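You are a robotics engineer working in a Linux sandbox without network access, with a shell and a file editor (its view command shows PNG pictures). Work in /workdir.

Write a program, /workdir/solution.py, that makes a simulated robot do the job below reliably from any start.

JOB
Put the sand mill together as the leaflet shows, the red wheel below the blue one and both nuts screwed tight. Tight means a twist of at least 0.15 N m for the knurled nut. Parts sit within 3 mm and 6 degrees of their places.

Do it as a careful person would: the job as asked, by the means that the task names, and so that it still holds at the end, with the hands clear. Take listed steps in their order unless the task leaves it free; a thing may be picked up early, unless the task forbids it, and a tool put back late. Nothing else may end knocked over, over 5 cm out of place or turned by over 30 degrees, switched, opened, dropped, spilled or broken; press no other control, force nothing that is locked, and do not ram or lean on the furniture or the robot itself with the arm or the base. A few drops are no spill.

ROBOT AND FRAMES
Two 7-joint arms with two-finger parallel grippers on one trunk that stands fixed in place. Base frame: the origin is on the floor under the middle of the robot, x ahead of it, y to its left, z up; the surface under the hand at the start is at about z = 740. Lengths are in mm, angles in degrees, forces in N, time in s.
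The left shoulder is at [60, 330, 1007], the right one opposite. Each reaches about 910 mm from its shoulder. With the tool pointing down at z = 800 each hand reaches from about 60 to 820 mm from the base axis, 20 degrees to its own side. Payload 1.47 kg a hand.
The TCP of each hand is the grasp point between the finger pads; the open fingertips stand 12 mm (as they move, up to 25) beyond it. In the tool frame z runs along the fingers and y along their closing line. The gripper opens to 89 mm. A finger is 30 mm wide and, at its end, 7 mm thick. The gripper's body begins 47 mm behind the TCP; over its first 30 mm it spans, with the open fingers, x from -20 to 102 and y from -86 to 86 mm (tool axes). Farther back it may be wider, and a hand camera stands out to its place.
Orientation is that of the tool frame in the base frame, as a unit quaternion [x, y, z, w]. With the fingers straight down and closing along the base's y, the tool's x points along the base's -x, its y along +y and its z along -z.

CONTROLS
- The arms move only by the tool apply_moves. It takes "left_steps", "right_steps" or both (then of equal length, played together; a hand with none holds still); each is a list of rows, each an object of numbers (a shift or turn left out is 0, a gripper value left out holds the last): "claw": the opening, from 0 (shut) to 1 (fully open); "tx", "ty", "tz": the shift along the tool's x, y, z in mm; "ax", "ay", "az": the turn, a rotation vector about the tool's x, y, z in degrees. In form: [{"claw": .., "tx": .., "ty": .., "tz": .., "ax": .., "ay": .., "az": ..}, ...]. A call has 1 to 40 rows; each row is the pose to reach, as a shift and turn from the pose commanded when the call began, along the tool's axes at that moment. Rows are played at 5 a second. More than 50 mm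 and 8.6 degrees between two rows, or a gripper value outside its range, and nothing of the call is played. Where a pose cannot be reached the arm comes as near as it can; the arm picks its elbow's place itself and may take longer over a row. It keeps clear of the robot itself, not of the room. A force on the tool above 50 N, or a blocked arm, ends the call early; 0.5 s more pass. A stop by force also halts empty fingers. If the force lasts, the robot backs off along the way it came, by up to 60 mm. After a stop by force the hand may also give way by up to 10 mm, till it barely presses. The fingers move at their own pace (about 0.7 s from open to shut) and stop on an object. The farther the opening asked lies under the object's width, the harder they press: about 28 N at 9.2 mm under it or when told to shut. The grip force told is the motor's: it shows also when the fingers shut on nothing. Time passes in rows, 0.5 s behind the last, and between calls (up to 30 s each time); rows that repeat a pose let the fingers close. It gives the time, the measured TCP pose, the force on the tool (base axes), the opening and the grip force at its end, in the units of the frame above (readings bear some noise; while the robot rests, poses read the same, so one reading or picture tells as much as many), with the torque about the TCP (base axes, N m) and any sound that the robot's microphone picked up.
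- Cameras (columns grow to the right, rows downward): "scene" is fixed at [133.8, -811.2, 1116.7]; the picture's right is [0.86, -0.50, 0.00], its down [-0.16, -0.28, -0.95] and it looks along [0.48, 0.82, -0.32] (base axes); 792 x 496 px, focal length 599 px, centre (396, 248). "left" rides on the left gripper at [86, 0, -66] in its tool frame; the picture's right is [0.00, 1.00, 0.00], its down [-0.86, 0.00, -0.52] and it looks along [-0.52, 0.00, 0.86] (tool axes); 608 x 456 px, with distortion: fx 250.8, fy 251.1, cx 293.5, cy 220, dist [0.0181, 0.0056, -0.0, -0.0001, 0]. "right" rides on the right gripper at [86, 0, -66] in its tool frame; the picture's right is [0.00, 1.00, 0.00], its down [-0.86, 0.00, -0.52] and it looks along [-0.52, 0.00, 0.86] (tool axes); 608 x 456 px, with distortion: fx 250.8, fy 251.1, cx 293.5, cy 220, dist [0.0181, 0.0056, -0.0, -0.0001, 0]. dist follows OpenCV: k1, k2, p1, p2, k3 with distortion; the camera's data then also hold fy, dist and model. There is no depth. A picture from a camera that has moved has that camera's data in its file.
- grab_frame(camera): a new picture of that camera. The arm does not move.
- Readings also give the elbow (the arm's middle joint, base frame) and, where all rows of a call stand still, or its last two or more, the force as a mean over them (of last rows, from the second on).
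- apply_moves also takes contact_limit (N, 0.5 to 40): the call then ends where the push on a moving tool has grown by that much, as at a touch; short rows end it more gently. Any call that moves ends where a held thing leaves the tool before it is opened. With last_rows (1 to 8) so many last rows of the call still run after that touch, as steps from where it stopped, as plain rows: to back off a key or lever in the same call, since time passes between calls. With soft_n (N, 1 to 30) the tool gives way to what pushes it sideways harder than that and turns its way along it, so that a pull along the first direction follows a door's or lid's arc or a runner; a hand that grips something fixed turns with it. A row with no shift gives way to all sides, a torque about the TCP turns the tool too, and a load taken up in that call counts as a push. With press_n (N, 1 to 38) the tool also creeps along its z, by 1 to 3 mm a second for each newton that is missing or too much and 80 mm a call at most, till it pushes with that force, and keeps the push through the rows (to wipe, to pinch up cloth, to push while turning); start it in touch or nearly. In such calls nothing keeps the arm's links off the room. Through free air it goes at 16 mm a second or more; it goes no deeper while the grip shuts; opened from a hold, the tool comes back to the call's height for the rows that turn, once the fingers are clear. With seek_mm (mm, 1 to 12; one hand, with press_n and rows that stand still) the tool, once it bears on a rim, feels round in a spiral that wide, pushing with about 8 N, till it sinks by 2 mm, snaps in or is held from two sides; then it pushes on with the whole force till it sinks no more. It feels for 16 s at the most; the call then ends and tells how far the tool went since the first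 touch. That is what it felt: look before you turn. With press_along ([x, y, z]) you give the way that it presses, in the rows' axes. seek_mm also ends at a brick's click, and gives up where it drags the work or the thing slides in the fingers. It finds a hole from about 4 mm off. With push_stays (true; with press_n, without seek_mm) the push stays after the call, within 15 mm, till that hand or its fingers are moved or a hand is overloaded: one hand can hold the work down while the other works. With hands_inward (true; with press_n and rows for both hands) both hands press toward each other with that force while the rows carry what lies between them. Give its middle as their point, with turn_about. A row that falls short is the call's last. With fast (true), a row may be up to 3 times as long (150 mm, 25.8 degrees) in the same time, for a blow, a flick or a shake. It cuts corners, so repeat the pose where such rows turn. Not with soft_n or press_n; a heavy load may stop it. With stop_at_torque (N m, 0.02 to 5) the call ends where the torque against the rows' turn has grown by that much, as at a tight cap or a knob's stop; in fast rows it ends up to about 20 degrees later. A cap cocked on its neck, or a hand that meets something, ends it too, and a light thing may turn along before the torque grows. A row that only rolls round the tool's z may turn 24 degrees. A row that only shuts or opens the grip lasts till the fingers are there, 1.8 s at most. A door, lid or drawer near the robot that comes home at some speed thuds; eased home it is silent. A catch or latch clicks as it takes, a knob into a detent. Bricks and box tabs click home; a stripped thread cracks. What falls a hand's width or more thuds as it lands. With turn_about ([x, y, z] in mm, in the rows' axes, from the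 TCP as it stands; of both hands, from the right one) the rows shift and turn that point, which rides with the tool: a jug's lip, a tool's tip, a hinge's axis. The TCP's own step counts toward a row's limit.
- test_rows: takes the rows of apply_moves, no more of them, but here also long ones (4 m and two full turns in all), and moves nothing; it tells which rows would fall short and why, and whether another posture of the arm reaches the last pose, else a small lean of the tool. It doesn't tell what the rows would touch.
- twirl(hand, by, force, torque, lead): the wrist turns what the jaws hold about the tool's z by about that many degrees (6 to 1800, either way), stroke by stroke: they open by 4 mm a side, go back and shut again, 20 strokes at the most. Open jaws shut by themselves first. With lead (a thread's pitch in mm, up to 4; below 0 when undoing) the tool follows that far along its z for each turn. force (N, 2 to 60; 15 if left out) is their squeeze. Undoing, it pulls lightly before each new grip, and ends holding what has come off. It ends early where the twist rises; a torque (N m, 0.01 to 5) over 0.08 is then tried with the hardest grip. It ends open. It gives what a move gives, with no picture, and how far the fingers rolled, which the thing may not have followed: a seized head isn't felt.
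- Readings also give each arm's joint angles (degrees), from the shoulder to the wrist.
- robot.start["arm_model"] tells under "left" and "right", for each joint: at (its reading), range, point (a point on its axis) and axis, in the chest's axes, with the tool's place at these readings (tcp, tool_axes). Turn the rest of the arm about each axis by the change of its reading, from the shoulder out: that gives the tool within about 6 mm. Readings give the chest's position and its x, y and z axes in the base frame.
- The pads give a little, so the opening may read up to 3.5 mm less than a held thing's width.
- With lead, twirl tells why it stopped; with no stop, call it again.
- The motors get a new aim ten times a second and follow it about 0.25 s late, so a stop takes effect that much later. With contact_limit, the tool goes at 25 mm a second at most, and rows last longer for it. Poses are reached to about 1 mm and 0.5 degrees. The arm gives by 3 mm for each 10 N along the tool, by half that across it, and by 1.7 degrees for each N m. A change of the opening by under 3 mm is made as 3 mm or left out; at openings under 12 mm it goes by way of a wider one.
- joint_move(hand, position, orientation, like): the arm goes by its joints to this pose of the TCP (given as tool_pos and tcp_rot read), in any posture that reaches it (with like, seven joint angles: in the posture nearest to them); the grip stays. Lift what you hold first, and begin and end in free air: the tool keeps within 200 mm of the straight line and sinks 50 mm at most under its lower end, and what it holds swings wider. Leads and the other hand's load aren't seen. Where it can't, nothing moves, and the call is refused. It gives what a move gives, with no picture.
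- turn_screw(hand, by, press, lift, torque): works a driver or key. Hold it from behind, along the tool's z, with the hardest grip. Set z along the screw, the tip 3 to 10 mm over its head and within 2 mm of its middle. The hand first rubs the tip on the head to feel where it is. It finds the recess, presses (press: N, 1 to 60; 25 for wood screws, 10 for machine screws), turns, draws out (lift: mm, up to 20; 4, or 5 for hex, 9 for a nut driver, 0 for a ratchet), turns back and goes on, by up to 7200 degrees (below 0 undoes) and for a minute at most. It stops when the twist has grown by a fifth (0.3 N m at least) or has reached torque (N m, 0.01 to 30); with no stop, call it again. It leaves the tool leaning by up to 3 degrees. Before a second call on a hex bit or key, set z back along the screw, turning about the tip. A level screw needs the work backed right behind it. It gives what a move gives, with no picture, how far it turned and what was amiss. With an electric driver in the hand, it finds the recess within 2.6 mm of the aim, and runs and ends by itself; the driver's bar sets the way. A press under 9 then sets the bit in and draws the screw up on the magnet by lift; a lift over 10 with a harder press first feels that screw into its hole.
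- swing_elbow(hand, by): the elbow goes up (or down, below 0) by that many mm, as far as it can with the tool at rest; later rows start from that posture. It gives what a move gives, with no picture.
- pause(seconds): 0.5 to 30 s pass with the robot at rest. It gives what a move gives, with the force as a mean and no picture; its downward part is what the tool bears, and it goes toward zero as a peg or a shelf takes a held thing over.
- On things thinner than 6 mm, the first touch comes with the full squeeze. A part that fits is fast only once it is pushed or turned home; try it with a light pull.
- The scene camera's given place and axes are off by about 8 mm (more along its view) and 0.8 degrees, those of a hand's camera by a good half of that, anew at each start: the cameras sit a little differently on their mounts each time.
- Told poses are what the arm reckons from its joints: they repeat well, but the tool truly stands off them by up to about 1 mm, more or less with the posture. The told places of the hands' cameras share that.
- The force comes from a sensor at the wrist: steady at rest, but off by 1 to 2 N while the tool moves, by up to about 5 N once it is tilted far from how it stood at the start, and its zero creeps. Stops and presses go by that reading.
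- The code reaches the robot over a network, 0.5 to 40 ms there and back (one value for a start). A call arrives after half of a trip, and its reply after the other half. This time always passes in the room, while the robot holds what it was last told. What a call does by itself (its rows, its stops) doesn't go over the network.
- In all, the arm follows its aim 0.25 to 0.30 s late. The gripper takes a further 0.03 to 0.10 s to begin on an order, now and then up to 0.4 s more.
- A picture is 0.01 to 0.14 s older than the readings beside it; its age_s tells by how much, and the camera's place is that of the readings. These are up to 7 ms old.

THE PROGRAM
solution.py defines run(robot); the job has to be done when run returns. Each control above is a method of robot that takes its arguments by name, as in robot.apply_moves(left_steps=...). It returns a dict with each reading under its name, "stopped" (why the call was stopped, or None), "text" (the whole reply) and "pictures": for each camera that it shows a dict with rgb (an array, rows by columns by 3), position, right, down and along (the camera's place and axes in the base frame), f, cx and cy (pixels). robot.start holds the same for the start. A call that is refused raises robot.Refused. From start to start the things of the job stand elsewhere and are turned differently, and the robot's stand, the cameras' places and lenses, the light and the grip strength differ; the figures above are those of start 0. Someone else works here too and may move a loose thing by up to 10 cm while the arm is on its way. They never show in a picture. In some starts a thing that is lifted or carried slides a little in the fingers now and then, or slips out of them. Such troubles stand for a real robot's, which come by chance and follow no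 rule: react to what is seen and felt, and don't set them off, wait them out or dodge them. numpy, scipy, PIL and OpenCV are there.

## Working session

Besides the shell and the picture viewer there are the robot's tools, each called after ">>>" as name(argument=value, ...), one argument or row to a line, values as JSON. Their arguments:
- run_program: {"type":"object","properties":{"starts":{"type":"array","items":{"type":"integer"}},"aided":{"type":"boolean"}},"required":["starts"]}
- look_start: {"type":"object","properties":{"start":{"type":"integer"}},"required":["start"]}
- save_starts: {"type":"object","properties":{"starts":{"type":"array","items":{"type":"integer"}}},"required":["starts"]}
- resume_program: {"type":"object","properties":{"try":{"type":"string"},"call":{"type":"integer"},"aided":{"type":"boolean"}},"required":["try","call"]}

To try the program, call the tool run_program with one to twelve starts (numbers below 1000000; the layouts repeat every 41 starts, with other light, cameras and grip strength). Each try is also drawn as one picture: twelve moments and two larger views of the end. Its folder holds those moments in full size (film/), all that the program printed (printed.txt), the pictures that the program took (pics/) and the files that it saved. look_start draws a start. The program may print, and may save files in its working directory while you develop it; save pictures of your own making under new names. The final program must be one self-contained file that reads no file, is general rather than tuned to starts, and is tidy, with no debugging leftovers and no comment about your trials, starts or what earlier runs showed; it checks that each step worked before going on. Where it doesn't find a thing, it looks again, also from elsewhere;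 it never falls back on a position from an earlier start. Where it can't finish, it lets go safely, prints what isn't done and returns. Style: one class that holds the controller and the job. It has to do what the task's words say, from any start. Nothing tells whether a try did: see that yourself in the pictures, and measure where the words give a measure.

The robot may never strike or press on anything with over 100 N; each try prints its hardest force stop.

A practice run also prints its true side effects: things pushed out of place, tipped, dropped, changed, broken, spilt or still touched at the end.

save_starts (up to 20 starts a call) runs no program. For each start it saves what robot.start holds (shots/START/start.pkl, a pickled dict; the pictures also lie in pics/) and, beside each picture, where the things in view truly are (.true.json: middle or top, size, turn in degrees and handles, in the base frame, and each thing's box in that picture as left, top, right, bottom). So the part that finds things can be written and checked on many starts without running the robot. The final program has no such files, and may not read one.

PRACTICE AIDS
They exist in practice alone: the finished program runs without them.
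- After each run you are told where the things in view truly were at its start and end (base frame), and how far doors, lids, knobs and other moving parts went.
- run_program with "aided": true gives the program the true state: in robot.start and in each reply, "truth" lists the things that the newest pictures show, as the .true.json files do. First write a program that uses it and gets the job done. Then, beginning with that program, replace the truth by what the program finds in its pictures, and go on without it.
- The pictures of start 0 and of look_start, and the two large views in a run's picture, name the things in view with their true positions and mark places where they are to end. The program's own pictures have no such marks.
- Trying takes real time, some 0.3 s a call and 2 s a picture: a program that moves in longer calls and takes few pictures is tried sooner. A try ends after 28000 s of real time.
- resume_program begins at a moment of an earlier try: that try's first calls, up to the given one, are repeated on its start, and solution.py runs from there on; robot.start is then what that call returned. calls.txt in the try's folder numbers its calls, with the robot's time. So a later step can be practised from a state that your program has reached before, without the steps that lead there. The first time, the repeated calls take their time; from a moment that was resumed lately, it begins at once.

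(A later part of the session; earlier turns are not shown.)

View /workdir/v/a.jpg

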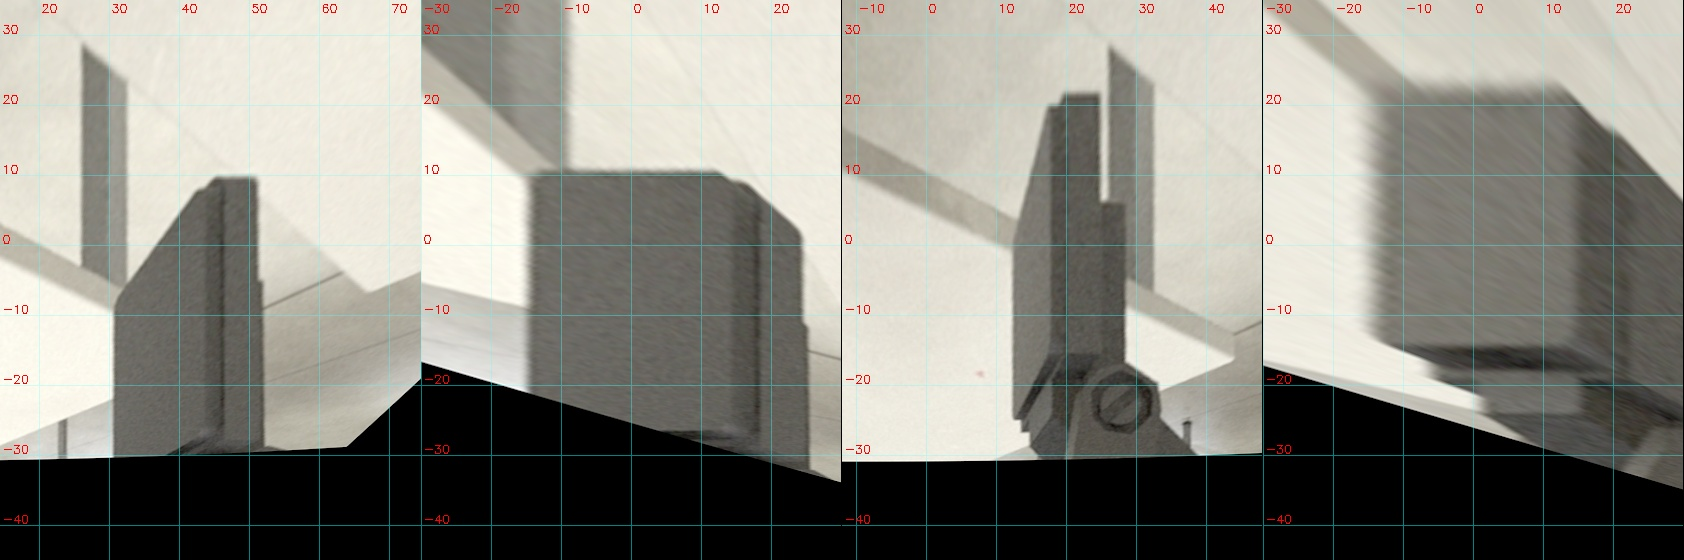

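View /workdir/v/b.jpg

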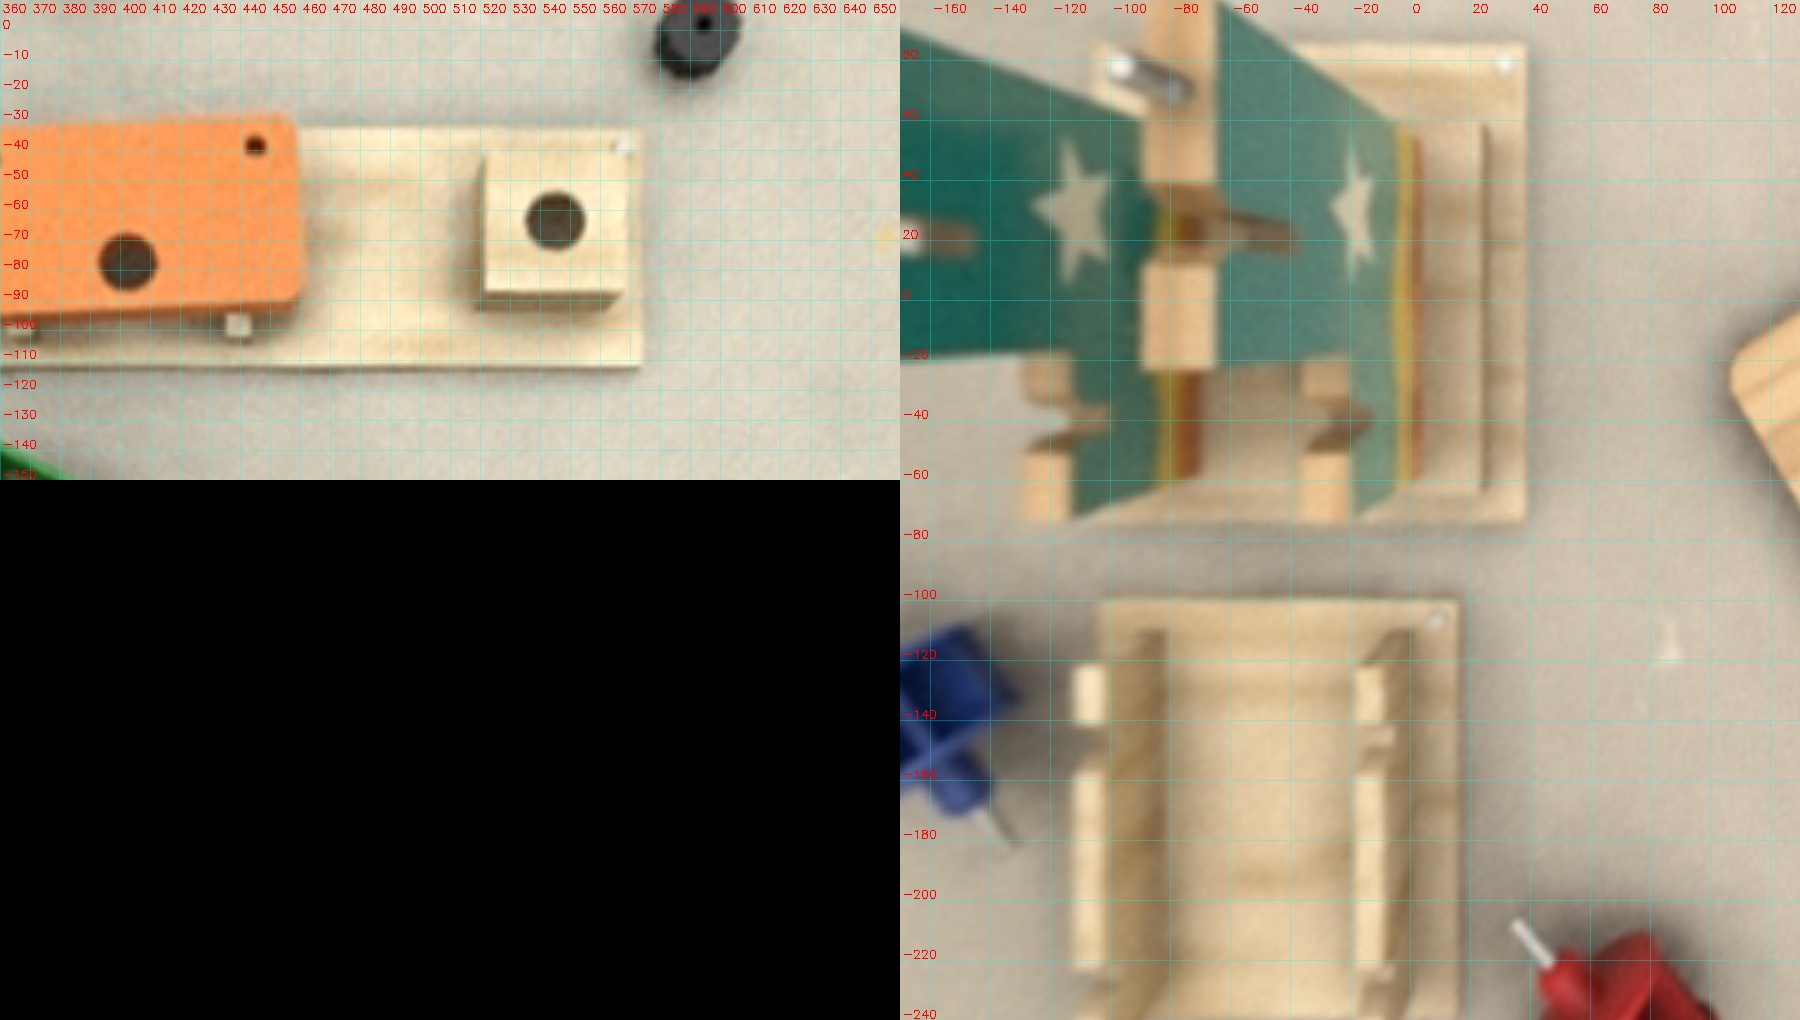

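```bash
cd /workdir && ls -la . src dev runs && cat src/10_geom.py
```

```text
.:
total 52
drwxr-xr-x  9 agent agent 4096 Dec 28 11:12 .
drwxr-xr-x 22 root  root  4096 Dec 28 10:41 ..
drwxr-xr-x  2 agent agent 4096 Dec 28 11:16 dev
drwxr-xr-x  2 agent agent 4096 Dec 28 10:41 pics
drwxr-xr-x  9 agent agent 4096 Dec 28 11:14 runs
drwxr-xr-x 46 agent agent 4096 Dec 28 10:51 shots
-rw-r--r--  1 agent agent 6717 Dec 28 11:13 solution.py
drwxr-xr-x  2 agent agent 4096 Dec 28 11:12 src
drwxr-xr-x  3 agent agent 4096 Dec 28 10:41 start0
-rw-r--r--  1 agent agent  587 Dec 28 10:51 tools_truth.py
drwxr-xr-x  2 agent agent 4096 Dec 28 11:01 v

dev:
total 72
drwxr-xr-x 2 agent agent 4096 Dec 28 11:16 .
drwxr-xr-x 9 agent agent 4096 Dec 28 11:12 ..
-rw-r--r-- 1 agent agent  487 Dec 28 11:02 ba1.pkl
-rw-r--r-- 1 agent agent 2379 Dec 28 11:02 ba1.py
-rw-r--r-- 1 agent agent 2496 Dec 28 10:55 base0.py
-rw-r--r-- 1 agent agent 2309 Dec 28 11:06 cam0.py
-rw-r--r-- 1 agent agent 2443 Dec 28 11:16 dims1.py
-rw-r--r-- 1 agent agent 1353 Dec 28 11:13 dims2.py
-rw-r--r-- 1 agent agent 2599 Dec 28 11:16 dims3.py
-rw-r--r-- 1 agent agent 1702 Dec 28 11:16 dims4.py
-rw-r--r-- 1 agent agent 2894 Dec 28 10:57 kin0.py
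-rw-r--r-- 1 agent agent 1322 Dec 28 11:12 lib.py
-rw-r--r-- 1 agent agent  591 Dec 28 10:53 mont.py
-rw-r--r-- 1 agent agent  562 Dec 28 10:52 x1.py
-rw-r--r-- 1 agent agent 1069 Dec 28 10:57 x2.py
-rw-r--r-- 1 agent agent 2022 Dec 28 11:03 x3.py
-rw-r--r-- 1 agent agent 1243 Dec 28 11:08 x4.py
-rw-r--r-- 1 agent agent 1327 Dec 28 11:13 x5.py

runs:
total 36
drwxr-xr-x 9 agent agent 4096 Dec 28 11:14 .
drwxr-xr-x 9 agent agent 4096 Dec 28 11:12 ..
drwxr-xr-x 3 agent agent 4096 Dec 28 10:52 004_start3
drwxr-xr-x 4 agent agent 4096 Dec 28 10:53 005_start4
drwxr-xr-x 4 agent agent 4096 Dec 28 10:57 006_start4
drwxr-xr-x 4 agent agent 4096 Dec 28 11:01 007_start4
drwxr-xr-x 4 agent agent 4096 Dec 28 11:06 008_start4
drwxr-xr-x 4 agent agent 4096 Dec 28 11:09 009_start4
drwxr-xr-x 4 agent agent 4096 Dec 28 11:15 010_start4

src:
total 32
drwxr-xr-x 2 agent agent 4096 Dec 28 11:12 .
drwxr-xr-x 9 agent agent 4096 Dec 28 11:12 ..
-rw-r--r-- 1 agent agent 8401 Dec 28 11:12 10_geom.py
-rw-r--r-- 1 agent agent 8239 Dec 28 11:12 20_vision.py
"""Puts the sand mill together as its leaflet shows.

Lengths are in mm and angles in degrees. A pose is a 4 x 4 matrix. The mill's own frame has its origin
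in the middle of the base's top, x along the axles, y from the low end of the sides to the tall one.
"""
from functools import lru_cache
from types import SimpleNamespace as Record

import cv2
import numpy as np
from scipy.ndimage import gaussian_filter1d, map_coordinates
from scipy.optimize import least_squares
from scipy.spatial.transform import Rotation

HANDS = ("left", "right")
TABLE = 740.0
EYE = np.eye(4)
UP = np.array([0.0, 0.0, 1.0])


# ---------------------------------------------------------------- poses

def pose(place=(0, 0, 0), turn=(0, 0, 0)):
    """The pose with this origin, turned by this rotation vector."""
    T = np.eye(4)
    T[:3, :3] = Rotation.from_rotvec(np.array(turn, float), degrees=True).as_matrix()
    T[:3, 3] = place
    return T


def rot_x(angle):
    return pose(turn=(angle, 0, 0))


def rot_y(angle):
    return pose(turn=(0, angle, 0))


def rot_z(angle):
    return pose(turn=(0, 0, angle))


def inv(T):
    return np.linalg.inv(T)


def put(T, points):
    return np.asarray(points, float) @ T[:3, :3].T + T[:3, 3]


def shifted(T, by):
    """T moved by a vector of the outer frame."""
    T = T.copy()
    T[..., :3, 3] += by
    return T


def turn_of(T):
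    return Rotation.from_matrix(T[..., :3, :3]).as_rotvec(degrees=True)


def yaw_of(T):
    return np.degrees(np.arctan2(T[1, 0], T[0, 0]))


def norm(v):
    return np.linalg.norm(v, axis=-1)


def unit(v):
    return v / np.maximum(norm(v), 1e-9)[..., None]


def angle_between(a, b):
    return np.degrees(np.arccos(np.clip(np.sum(unit(a) * unit(b), -1), -1, 1)))


def nudged(T, x, about):
    """T shifted by x[:3] and turned by x[3:] about its own point `about`, both along the outer axes."""
    centre = put(T, about)
    return pose(centre + x[:3], x[3:6]) @ pose(-centre) @ T


# ---------------------------------------------------------------- shapes

GRAIN = 0.25
FIELD_RIM = 25.0


def oblong(width, length, corner=0.0, at=(0, 0)):
    """Outline of a rectangle with round corners."""
    arc = np.radians(np.linspace(0, 90, 7) if corner else [0.0])
    points = [np.c_[sx * (width / 2 - corner) + corner * np.cos(arc + k * np.pi / 2),
                    sy * (length / 2 - corner) + corner * np.sin(arc + k * np.pi / 2)]
              for k, (sx, sy) in enumerate(((1, 1), (-1, 1), (-1, -1), (1, -1)))]
    return np.vstack(points) + at


def circle(radius, at=(0, 0), count=24):
    angles = np.arange(count) * 2 * np.pi / count
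    return radius * np.c_[np.cos(angles), np.sin(angles)] + at


def edge_samples(a, b, left, right, crease):
    """Points along the edges a-b: place, direction, normals of the two faces, length, whether it is a drawn crease."""
    length = norm(b - a)
    count = np.maximum(1, np.round(length / 2.5)).astype(int) * (length > 1e-6)
    k = np.repeat(np.arange(len(a)), count)
    share = (np.arange(len(k)) - np.repeat(np.cumsum(count) - count, count) + 0.5) / count[k]
    left, right = np.broadcast_to(left, a.shape), np.broadcast_to(right, a.shape)
    return np.c_[a[k] + (b - a)[k] * share[:, None], unit(b - a)[k], left[k], right[k],
                 length[k] / count[k], np.full(len(k), crease)]


def solid(loops, span=None, at=EYE, creases=()):
    """A prism of the loops (outline, then holes) over the heights `span`; with no span, the loop turned about z.

    `creases` names the prism's ends (0, 1) whose edges show in a picture wherever they are in sight.
    """
    edges = []
    loops = [np.array(loop, float) for loop in loops]
    for index, loop in enumerate(loops):
        if (cv2.contourArea(loop.astype(np.float32), True) > 0) != (index == 0):
            loop = loop[::-1]
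        ahead = np.roll(loop, -1, 0)
        out = unit((ahead - loop)[:, ::-1] * [1, -1])
        if span:
            lift = lambda flat, z: np.c_[flat, np.full(len(flat), z)]
            for end, z in enumerate(span):
                edges.append(edge_samples(lift(loop, z), lift(ahead, z), lift(out, 0), UP * (2 * end - 1), end in creases))
            edges.append(edge_samples(lift(loop, span[0]), lift(loop, span[1]), lift(out, 0), lift(np.roll(out, 1, 0), 0), False))
        else:
            step = 2 * np.pi / (48 if loop[:, 0].max() > 10 else 20)
            spin = lambda flat, a: np.c_[flat[:, 0] * np.cos(a), flat[:, 0] * np.sin(a), flat[:, 1]]
            off_axis = (loop[:, 0] + ahead[:, 0]) > 0
            for a in np.arange(0, 2 * np.pi - 1e-6, step):
                edges.append(edge_samples(spin(loop, a), spin(loop, a + step), spin(out, a + step / 2),
                                          spin(np.roll(out, 1, 0), a + step / 2), False))
                edges.append(edge_samples(spin(loop[off_axis], a), spin(ahead[off_axis], a), spin(out[off_axis], a - step / 2),
                                          spin(out[off_axis], a + step / 2), False))
    edges = np.vstack(edges)
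    edges[:, :3] = put(at, edges[:, :3])
    edges[:, 3:12] = (edges[:, 3:12].reshape(-1, 3) @ at[:3, :3].T).reshape(-1, 9)
    if not span:
        loops.append(loops[0] * [-1, 1])
    corner = np.vstack(loops).min(0) - FIELD_RIM
    grain = max(GRAIN, np.ptp(np.vstack(loops), axis=0).max() / 800)
    inside = np.zeros(((np.vstack(loops).max(0) + FIELD_RIM - corner) / grain).astype(int)[::-1], np.uint8)
    for index, loop in enumerate(loops):
        cv2.fillPoly(inside, [np.round((loop - corner) / grain * 16).astype(np.int32)], int(index == 0 or not span), shift=4)
    field = grain * (cv2.distanceTransform(1 - inside, cv2.DIST_L2, 5) - cv2.distanceTransform(inside, cv2.DIST_L2, 5) + inside)
    return Record(edges=edges, back=inv(at), span=span, field=field, corner=corner, grain=grain)


def block(low, high, at=EYE):
    (x0, y0, z0), (x1, y1, z1) = low, high
    return solid([[(x0, y0), (x1, y0), (x1, y1), (x0, y1)]], (z0, z1), at)


def shape(*solids):
    edges = np.vstack([s.edges for s in solids])
    centre = (edges[:, :3].min(0) + edges[:, :3].max(0)) / 2
    cloud = edges[np.unique(np.round(edges[:, :3] / 5), axis=0, return_index=True)[1], :3]
    return Record(solids=solids, edges=edges, cloud=cloud, centre=centre, radius=norm(edges[:, :3] - centre).max())


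def distance(form, points):
    """Signed distance from points of its own frame to a shape."""
    nearest = np.full(points.shape[:-1], np.inf)
    for s in form.solids:
        p = put(s.back, points)
        flat = p[..., :2] if s.span else np.stack([np.hypot(p[..., 0], p[..., 1]), p[..., 2]], -1)
        cell = (flat - s.corner) / s.grain
        kept = np.clip(cell, 0, np.array(s.field.shape[::-1]) - 1)
        index = (kept + 0.5).astype(int)
        d = s.field[index[..., 1], index[..., 0]] + np.abs(cell - kept).max(-1) * s.grain
        if s.span:
            h = np.maximum(s.span[0] - p[..., 2], p[..., 2] - s.span[1])
            d = np.where((d > 0) & (h > 0), np.hypot(d, h), np.maximum(d, h))
        nearest = np.minimum(nearest, d)
    return nearest


def clearance(points, things, limit=20.0):
    """Distance of each point from the nearest of the things, pairs of shape and pose, up to `limit`."""
    nearest = np.full(len(points), limit)
    for form, T in things:
        near = norm(points - put(T, form.centre)) < form.radius + limit
        if near.any():
            nearest[near] = np.minimum(nearest[near], distance(form, put(inv(T), points[near])))
    return nearest


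def blocked(eye, points, things, beyond=0.0, step=1.2):
    """Whether the sight line to each point, carried on by `beyond`, runs through one of the things."""
    hit = np.zeros(len(points), bool)
    way, far = unit(points - eye), norm(points - eye) + beyond
    for form, T in things:
        centre = put(T, form.centre) - eye
        middle = way @ centre
        half = np.sqrt(np.maximum(form.radius ** 2 - centre @ centre + middle ** 2, 0))
        depth, end = np.maximum(middle - half, 25), np.minimum(middle + half, far)
        back = inv(T)
        live = np.flatnonzero((depth < end) & ~hit)
        while len(live):
            d = distance(form, put(back, eye + way[live] * depth[live, None]))
            hit[live[d < -0.1]] = True
            depth[live] += np.maximum(d, step)
            live = live[(d >= -0.1) & (depth[live] < end[live])]
    return hit
```

```bash
cd /workdir && cat src/20_vision.py && cat dev/lib.py && cat dev/kin0.py && cat dev/base0.py && cat tools_truth.py
```

```text
# ---------------------------------------------------------------- pictures

COLOURS = {  # hue from, hue to, least saturation
    "red": (338, 372, 0.42), "orange": (10, 30, 0.52), "yellow": (38, 62, 0.55), "green": (95, 152, 0.28),
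    "teal": (152, 196, 0.22), "blue": (208, 243, 0.35), "purple": (245, 292, 0.25), "wood": (18, 44, 0.24)}


def make_view(picture, hand, opening):
    """A picture with its camera's told pose and its colours, balanced on the grey that fills most of it."""
    rgb = picture["rgb"].astype(np.float32)
    smooth = cv2.GaussianBlur(rgb, (0, 0), 0.8)
    top, low = smooth.max(2), smooth.min(2)
    plain = (top > 0.55 * np.percentile(top, 80)) & (top - low < 0.22 * top)
    grey = np.median(smooth[plain], axis=0) if plain.sum() > 2000 else np.full(3, 170.0)
    told = EYE.copy()
    told[:3, :3] = Rotation.from_matrix(np.c_[picture["right"], picture["down"], picture["along"]]).as_matrix()
    told[:3, 3] = picture["position"]
    return Record(hand=hand, opening=opening, rgb=rgb, told=told, pose=told, masks={},
                  hsv=cv2.cvtColor((smooth / grey).astype(np.float32), cv2.COLOR_RGB2HSV),
                  focal=np.array([picture["f"], picture.get("fy", picture["f"])]),
                  middle=np.array([picture["cx"], picture["cy"]]), warp=np.array(picture.get("dist", (0, 0)))[:2])


def project(view, points, camera=None):
    p = put(inv(view.pose if camera is None else camera), points)
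    flat = p[..., :2] / np.maximum(p[..., 2:], 1.0)
    r2 = np.minimum((flat ** 2).sum(-1, keepdims=True), 4)
    return flat * (1 + view.warp[0] * r2 + view.warp[1] * r2 ** 2) * view.focal + view.middle


def rays(view, pixels):
    flat = seen = (np.asarray(pixels, float) - view.middle) / view.focal
    for _ in range(4):
        r2 = (flat ** 2).sum(-1, keepdims=True)
        flat = seen / (1 + view.warp[0] * r2 + view.warp[1] * r2 ** 2)
    return unit(np.concatenate([flat, np.ones_like(flat[..., :1])], -1) @ view.pose[:3, :3].T)


def at_height(view, pixels, z):
    way = rays(view, pixels)
    return view.pose[:3, 3] + way * (z - view.pose[2, 3]) / np.minimum(way[..., 2:], -1e-3)


def in_picture(view, pixels, border=4):
    size = np.array(view.rgb.shape[1::-1])
    return ((pixels > border) & (pixels < size - 1 - border)).all(-1)


def mask_of(view, colour):
    if colour not in view.masks:
        hue, saturation, value = np.moveaxis(view.hsv, 2, 0)
        if colour == "black":
            mask = (value < 0.46) & (saturation * value < 0.075)
        else:
            low, high, least = COLOURS[colour]
            mask = ((hue - low) % 360 < high - low) & (saturation > least) & (saturation * value > 0.045)
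        view.masks[colour] = cv2.medianBlur(mask.astype(np.uint8), 3)
    return view.masks[colour]


def sample(image, pixels):
    """Interpolated values of an image at a two-dimensional array of pixels."""
    pixels = pixels.astype(np.float32)
    return cv2.remap(image, pixels[..., 0], pixels[..., 1], cv2.INTER_LINEAR, borderMode=cv2.BORDER_REPLICATE)


def contour(form, T, view, others=(), creases=True, stride=1):
    """The edge points of a shape that show in a view: own place, pixel, outward direction, weight, on the outline."""
    eye = put(inv(T), view.pose[:3, 3])
    e = form.edges
    facing = np.c_[np.sum(e[:, 6:9] * (eye - e[:, :3]), 1), np.sum(e[:, 9:12] * (eye - e[:, :3]), 1)] > 0
    e = e[(facing[:, 0] != facing[:, 1]) | (facing.all(1) & (e[:, 13] > 0) & creases)][::stride]
    e = e[in_picture(view, project(view, put(T, e[:, :3])))]
    points, sight = e[:, :3], unit(eye - e[:, :3])
    across = np.cross(e[:, 3:6], sight)
    weight = np.minimum(e[:, 12] * norm(across) / 2, 1)
    across = unit(across) * np.sign(np.sum(across * (e[:, 6:9] + e[:, 9:12]), 1))[:, None]
    own = [(form, EYE)]
    outline = ~blocked(eye, points + 0.9 * across, own, beyond=2 * form.radius)
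    shown = outline.copy()
    inner = np.flatnonzero(~outline & (e[:, 13] > 0) & creases)
    shown[inner] = ~blocked(eye, points[inner] + 0.5 * unit(e[inner, 6:9] + e[inner, 9:12]), own, beyond=-1)
    for side in (-1.5, 1.5):
        live = np.flatnonzero(shown)
        shown[live] = ~blocked(view.pose[:3, 3], put(T, points[live] + side * across[live]), others, beyond=-2.5)
    points, along, across = points[shown], e[shown, 3:6], across[shown]
    pixels = project(view, put(T, points))
    normal = unit(project(view, put(T, points + 0.1 * along)) - pixels)[:, ::-1] * [1, -1]
    normal *= np.sign(np.sum(normal * (project(view, put(T, points + 0.1 * across)) - pixels), 1))[:, None]
    return Record(points=points, pixels=pixels, normal=normal, weight=weight[shown], outline=outline[shown])


def mask_edges(mask, edge, reach):
    """How far outward of each edge point the mask ends, and whether it does within reach."""
    steps = np.arange(-reach - 2, reach + 2.5)
    line = sample(mask.astype(np.float32), edge.pixels[:, None] + steps[:, None] * edge.normal[:, None])
    fall = line[:, :-3] + line[:, 1:-2] - line[:, 2:-1] - line[:, 3:]
    middles = steps[1:-2] + 0.5
    best = np.argmax(np.where(fall > 1.1, fall - 1.5 * np.abs(middles) / reach, -9), 1)
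    return middles[best], fall[np.arange(len(best)), best] > 1.1


def colour_edges(view, edge, reach):
    """How far outward of each edge point the colour changes most, and whether it does so clearly."""
    steps = np.arange(-reach - 3, reach + 3.1, 0.5)
    line = edge.pixels[:, None] + steps[:, None] * edge.normal[:, None]
    side = edge.normal[:, None, ::-1] * [1, -1]
    colours = sum(sample(view.rgb, line + k * side) for k in (-1, 0, 1)) / 3
    change = norm(gaussian_filter1d(colours, 1.6, axis=1, order=1))[:, 5:-5]
    steps = steps[5:-5]
    peak = (change[:, 1:-1] >= change[:, :-2]) & (change[:, 1:-1] > change[:, 2:])
    best = 1 + np.argmax(change[:, 1:-1] * peak * np.exp(-0.5 * (steps[1:-1] / reach) ** 2), 1)
    before, top, after = (change[np.arange(len(best)), best + k] for k in (-1, 0, 1))
    offset = steps[best] + 0.25 * (after - before) / np.maximum(2 * top - before - after, 1e-3)
    return offset, peak.any(1) & (top > 2.0)


def fit(sights, spread, stages, x=None):
    """Finds the numbers x, each expected within its spread of zero, that lay models onto their pictures.

    sights(x) lists, for each picture: shape, its pose, view, the camera's pose, colour, the things that may hide it.
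    Each stage is a reach in pixels: over 4 it goes by the colour's mask, else by the finest edge.
    Returns x, the share of the edge points that were met and their number.
    """
    spread = np.array(spread, float)
    x = np.zeros(len(spread)) if x is None else x
    for reach in stages:
        matches, total = [], 0.0
        for form, T, view, camera, colour, others in sights(x):
            view.pose = camera
            edge = contour(form, T, view, others, creases=reach <= 4, stride=1 if reach <= 4 else 2)
            offset, found = np.zeros(0), np.zeros(0, bool)
            if len(edge.points):
                offset, found = mask_edges(mask_of(view, colour), edge, reach) if reach > 4 else colour_edges(view, edge, reach)
            total += edge.weight.sum()
            matches.append((edge.points[found], edge.normal[found], edge.weight[found],
                            (edge.pixels + offset[:, None] * edge.normal)[found]))
        weight = np.concatenate([m[2] for m in matches])
        if weight.sum() < 4:
            return x, 0.0, total

        def misses(x):
            return np.concatenate([np.sum((project(s[2], put(s[1], points), s[3]) - goal) * normal, 1)
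                                   for s, (points, normal, _, goal) in zip(sights(x), matches)])

        scale = reach / 4
        miss = misses(x)
        slopes = np.array([(misses(x + step) - miss) / 0.01 for step in 0.01 * np.eye(len(x))]).T
        change = np.zeros(len(x))
        for _ in range(8):
            trust = weight / (1 + ((miss + slopes @ change) / scale) ** 2) / (2 * scale) ** 2
            change = -np.linalg.solve(slopes.T * trust @ slopes + np.diag(spread ** -2), slopes.T * trust @ miss + x / spread ** 2)
        x = x + change
    return x, weight[np.abs(misses(x)) < max(0.8, scale)].sum() / total, total


import sys,pickle,glob,time,json,os
sys.path.insert(0,'/workdir/dev'); sys.path.insert(0,'/workdir')
for _f in sorted(glob.glob('/workdir/src/*.py')): exec(compile(open(_f).read(),_f,'exec'))
np.set_printoptions(precision=2,suppress=True,linewidth=200)
def draw(view,items,sc=3,crop=None,size=None,others=()):
    es=[contour(f,T,view,others) for f,T in items]
    if crop is None:
        P=np.vstack([e.pixels for e in es]+[project(view,put(items[0][1],items[0][0].centre))[None]]); c=(P.min(0)+P.max(0))/2; h=max(np.ptp(P,axis=0).max()/2+10,20)
        crop=(c[0]-h,c[1]-h,c[0]+h,c[1]+h)
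    if size: sc=size/(crop[2]-crop[0])
    M=np.array([[sc,0,-crop[0]*sc],[0,sc,-crop[1]*sc]])
    im=cv2.warpAffine(np.clip(view.rgb,0,255).astype(np.uint8),M,(int(round((crop[2]-crop[0])*sc)),int(round((crop[3]-crop[1])*sc))),flags=cv2.INTER_CUBIC)
    for e in es:
        for p,o in zip(e.pixels,e.outline): cv2.circle(im,tuple(np.round((p-crop[:2])*sc*8).astype(int)),9,(255,0,255) if o else (0,255,255),-1,cv2.LINE_AA,3)
    return im
def tile(ims,out,cols=3):
    w=max(i.shape[1] for i in ims);h=max(i.shape[0] for i in ims); o=np.zeros((h*((len(ims)+cols-1)//cols),w*cols,3),np.uint8)
    for k,m in enumerate(ims): o[(k//cols)*h:(k//cols)*h+m.shape[0],(k%cols)*w:(k%cols)*w+m.shape[1]]=m
    cv2.imwrite(out,o[...,::-1])
def rodrigues(axis, angle):
    x,y,z=axis; K=np.array([[0,-z,y],[z,0,-x],[-y,x,0]])
    return np.eye(3)+np.sin(angle)*K+(1-np.cos(angle))*K@K
class Arm:
    def __init__(s,start,hand):
        m=start['arm_model'][hand]; C=np.array(start['chest axes']).T; o=np.array(start['chest position'])
        s.at=np.radians(m['at']); s.lo,s.hi=np.radians(m['range']).T
        s.point=np.array(m['point'])@C.T+o; s.axis=np.array(m['axis'])@C.T; s.axis/=np.linalg.norm(s.axis,axis=1)[:,None]
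        s.tcp=C@m['tcp']+o; s.axes=Rot.from_matrix(C@np.array(m['tool_axes']).T).as_matrix()
    def fk(s,q):
        R=np.eye(3); t=np.zeros(3); P=[];A=[]
        for p,a,d in zip(s.point,s.axis,q-s.at):
            P.append(R@p+t); A.append(R@a)
            r=rodrigues(a,d); t=t+R@(p-r@p); R=R@r
        return R@s.tcp+t,R@s.axes,np.array(P),np.array(A)
    def ik(s,p,R,q,pref=None,iters=60):
        q=q.copy(); lo,hi=s.lo+0.08,s.hi-0.08
        for i in range(iters):
            p1,R1,P,A=s.fk(q)
            e=np.r_[(p-p1)/300,Rot.from_matrix(R@R1.T).as_rotvec()]
            J=np.c_[np.cross(A,p1-P)/300,A].T
            Ji=J.T@np.linalg.inv(J@J.T+1e-3*np.eye(6))
            dq=Ji@e
            if pref is not None and i<iters-10:
                g=np.zeros(7); g[2]=(pref-q[2])
                dq+=(np.eye(7)-Ji@J)@g
            dq*=min(1,0.3/max(np.abs(dq).max(),1e-9))
            q=np.clip(q+dq,lo,hi)
            if np.abs(dq).max()<1e-4: break
        p1,R1,_,_=s.fk(q)
        return q,np.linalg.norm(p-p1)+300*Rot.from_matrix(R@R1.T).magnitude()
def solve(b,h,p,R):
    if not hasattr(b,'arms'): b.arms={k:Arm(b.r.start,k) for k in ('left','right')}
    a=b.arms[h]; best=[]
    for q7 in (-130,0,130):
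      for q3 in (0,-25,25):
        q0=np.radians([0,20,0,80,0,60,q7]); q0[0]=np.arctan2(p[1]-a.point[0][1],p[0]-60)*a.axis[0][2]
        q,e=a.ik(np.array(p,float),R,q0,np.radians(q3))
        best.append((max(e,0.5)+abs(q[2])*.5+max(0,abs(q[6])-2.8)*3,q))
    return min(best,key=lambda x:x[0])
def jgo(b,h,p,R):
    c,q=solve(b,h,p,R)
    try:
        b.st=b.r.joint_move(hand=h,position=[float(x) for x in p],orientation=[float(x) for x in Rot.from_matrix(R).as_quat()],like=[float(x) for x in np.degrees(q)])
        print('jgo',h,np.round(p),round(c,1),np.round(np.degrees(q)),b.st[h+'_joint angles'],b.st[h+'_tool_pos'],b.st['stopped'],b.st['time_s'])
        return True
    except b.r.Refused as e:
        print('refused',h,np.round(p),c,e); return False
def hop(b,h,p,R,z=990):
    p0,R0=b.pose(h)
    if p0[2]<z-5: b.go(h,[p0[0],p0[1],z])
    if jgo(b,h,[p[0],p[1],max(z,p[2])],R):
        if p[2]<z: b.go(h,p,R)
        return True
def look(b,h,target,dist,yaw=0,pitch=0,up=12,tag='',z=900):
    p,R=view(b,h,target,dist,yaw,pitch,up)
    if hop(b,h,p,R,z):
        b.st=b.r.pause(seconds=0.6); b.shot(h,tag); b.shots[-1]['st']={k:v for k,v in b.st.items() if k!='pictures'}
import numpy as np, cv2, pickle, time
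from scipy.spatial.transform import Rotation as Rot
DOWN=np.diag([-1.,1.,-1.])
def Rz(a): return Rot.from_euler('z',a,degrees=True).as_matrix()
def Ry(a): return Rot.from_euler('y',a,degrees=True).as_matrix()
def Rx(a): return Rot.from_euler('x',a,degrees=True).as_matrix()
class B:
    def __init__(s,robot):
        s.r=robot; s.st=robot.start; s.n=0; s.shots=[]
    def pose(s,h):
        return np.array(s.st[h+'_tool_pos'],float), Rot.from_quat(s.st[h+'_tcp_rot']).as_matrix()
    def go(s,h,p,R=None,claw=None,step=40,**kw):
        p0,R0=s.pose(h)
        if R is None: R=R0
        d=R0.T@(np.array(p,float)-p0); rv=Rot.from_matrix(R0.T@R).as_rotvec(degrees=True)
        n=int(max(1,np.ceil(np.linalg.norm(d)/step),np.ceil(np.linalg.norm(rv)/8)))
        rows=[]
        for i in range(1,n+1):
            t=i/n
            row=dict(zip(('tx','ty','tz','ax','ay','az'),map(float,list(d*t)+list(rv*t))))
            if claw is not None: row['claw']=claw
            rows.append(row)
        s.st=s.r.apply_moves(**{h+'_steps':rows},**kw)
        p1,R1=s.pose(h)
        print('go',h,np.round(p,1),'->',p1,'err',np.round(np.linalg.norm(p1-p),1),round(np.degrees(Rot.from_matrix(R1.T@R).magnitude()),2),s.st['stopped'],s.st[h+'_joint angles'],s.st[h+'_ft_force'],s.st[h+'_grip_width'],'t',s.st['time_s'])
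        return s.st
    def shot(s,c,tag=''):
        r=s.r.grab_frame(camera=c)
        s.shots.append(dict(tag=tag,cam=c,pic=r['pictures'][c],rd={k:v for k,v in r.items() if k!='pictures'}))
        return r
    def save(s): pickle.dump(s.shots,open('shots.pkl','wb'))
CAM=np.array([86,0,-66.])
def view(b,h,target,dist,yaw=0,pitch=0,up=12,tag=''):
    """camera looks at target, 'up' degrees above picture centre; pitch>0 leans tool tip away from camera side"""
    R=Rz(yaw)@Ry(-pitch)@DOWN
    a=np.radians(31.2-up); d=R@np.array([-np.sin(a),0,np.cos(a)])
    p=np.array(target,float)-d*dist-R@CAM
    return p,R
def turn_to(b,h,p,yaw,pitch=0,claw=None):
    """moves with explicit yaw path"""
    y0,p0=getattr(b,'yp',{}).get(h,(0,0)); b.yp=getattr(b,'yp',{}); b.yp[h]=(yaw,pitch)
    P0=b.pose(h)[0]; n=int(max(1,np.ceil(abs(yaw-y0)/120)))
    for i in range(1,n+1):
        t=i/n
        b.go(h,P0+(np.array(p)-P0)*t,Rz(y0+(yaw-y0)*t)@Ry(-(p0+(pitch-p0)*t))@DOWN,claw=claw)
def look(b,h,target,dist,yaw=0,pitch=0,up=12,tag=''):
    p,R=view(b,h,target,dist,yaw,pitch,up)
    turn_to(b,h,p,yaw,pitch); b.r.pause(seconds=0.5); b.shot(h,tag)
import json,glob,pickle
def truth(s):
    out=[]
    for c in ('scene','left','right'):
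        for t in json.load(open(f'/workdir/shots/{s}/pics/000_{c}.true.json'))['things']:
            if not any(o['name']==t['name'] and o['centre']==t['centre'] for o in out): out.append(t)
    return out
if __name__=='__main__':
  for s in range(0,43):
    T=truth(s)
    d=pickle.load(open(f'shots/{s}/start.pkl','rb'))
    print(s,' '.join(f"{t['name'].split()[-1]}({t['centre'][0]:.0f},{t['centre'][1]:.0f},{t['foot_top_z'][0]:.0f},{t['yaw']:.0f})" for t in sorted(T,key=lambda t:t['name'])))
```

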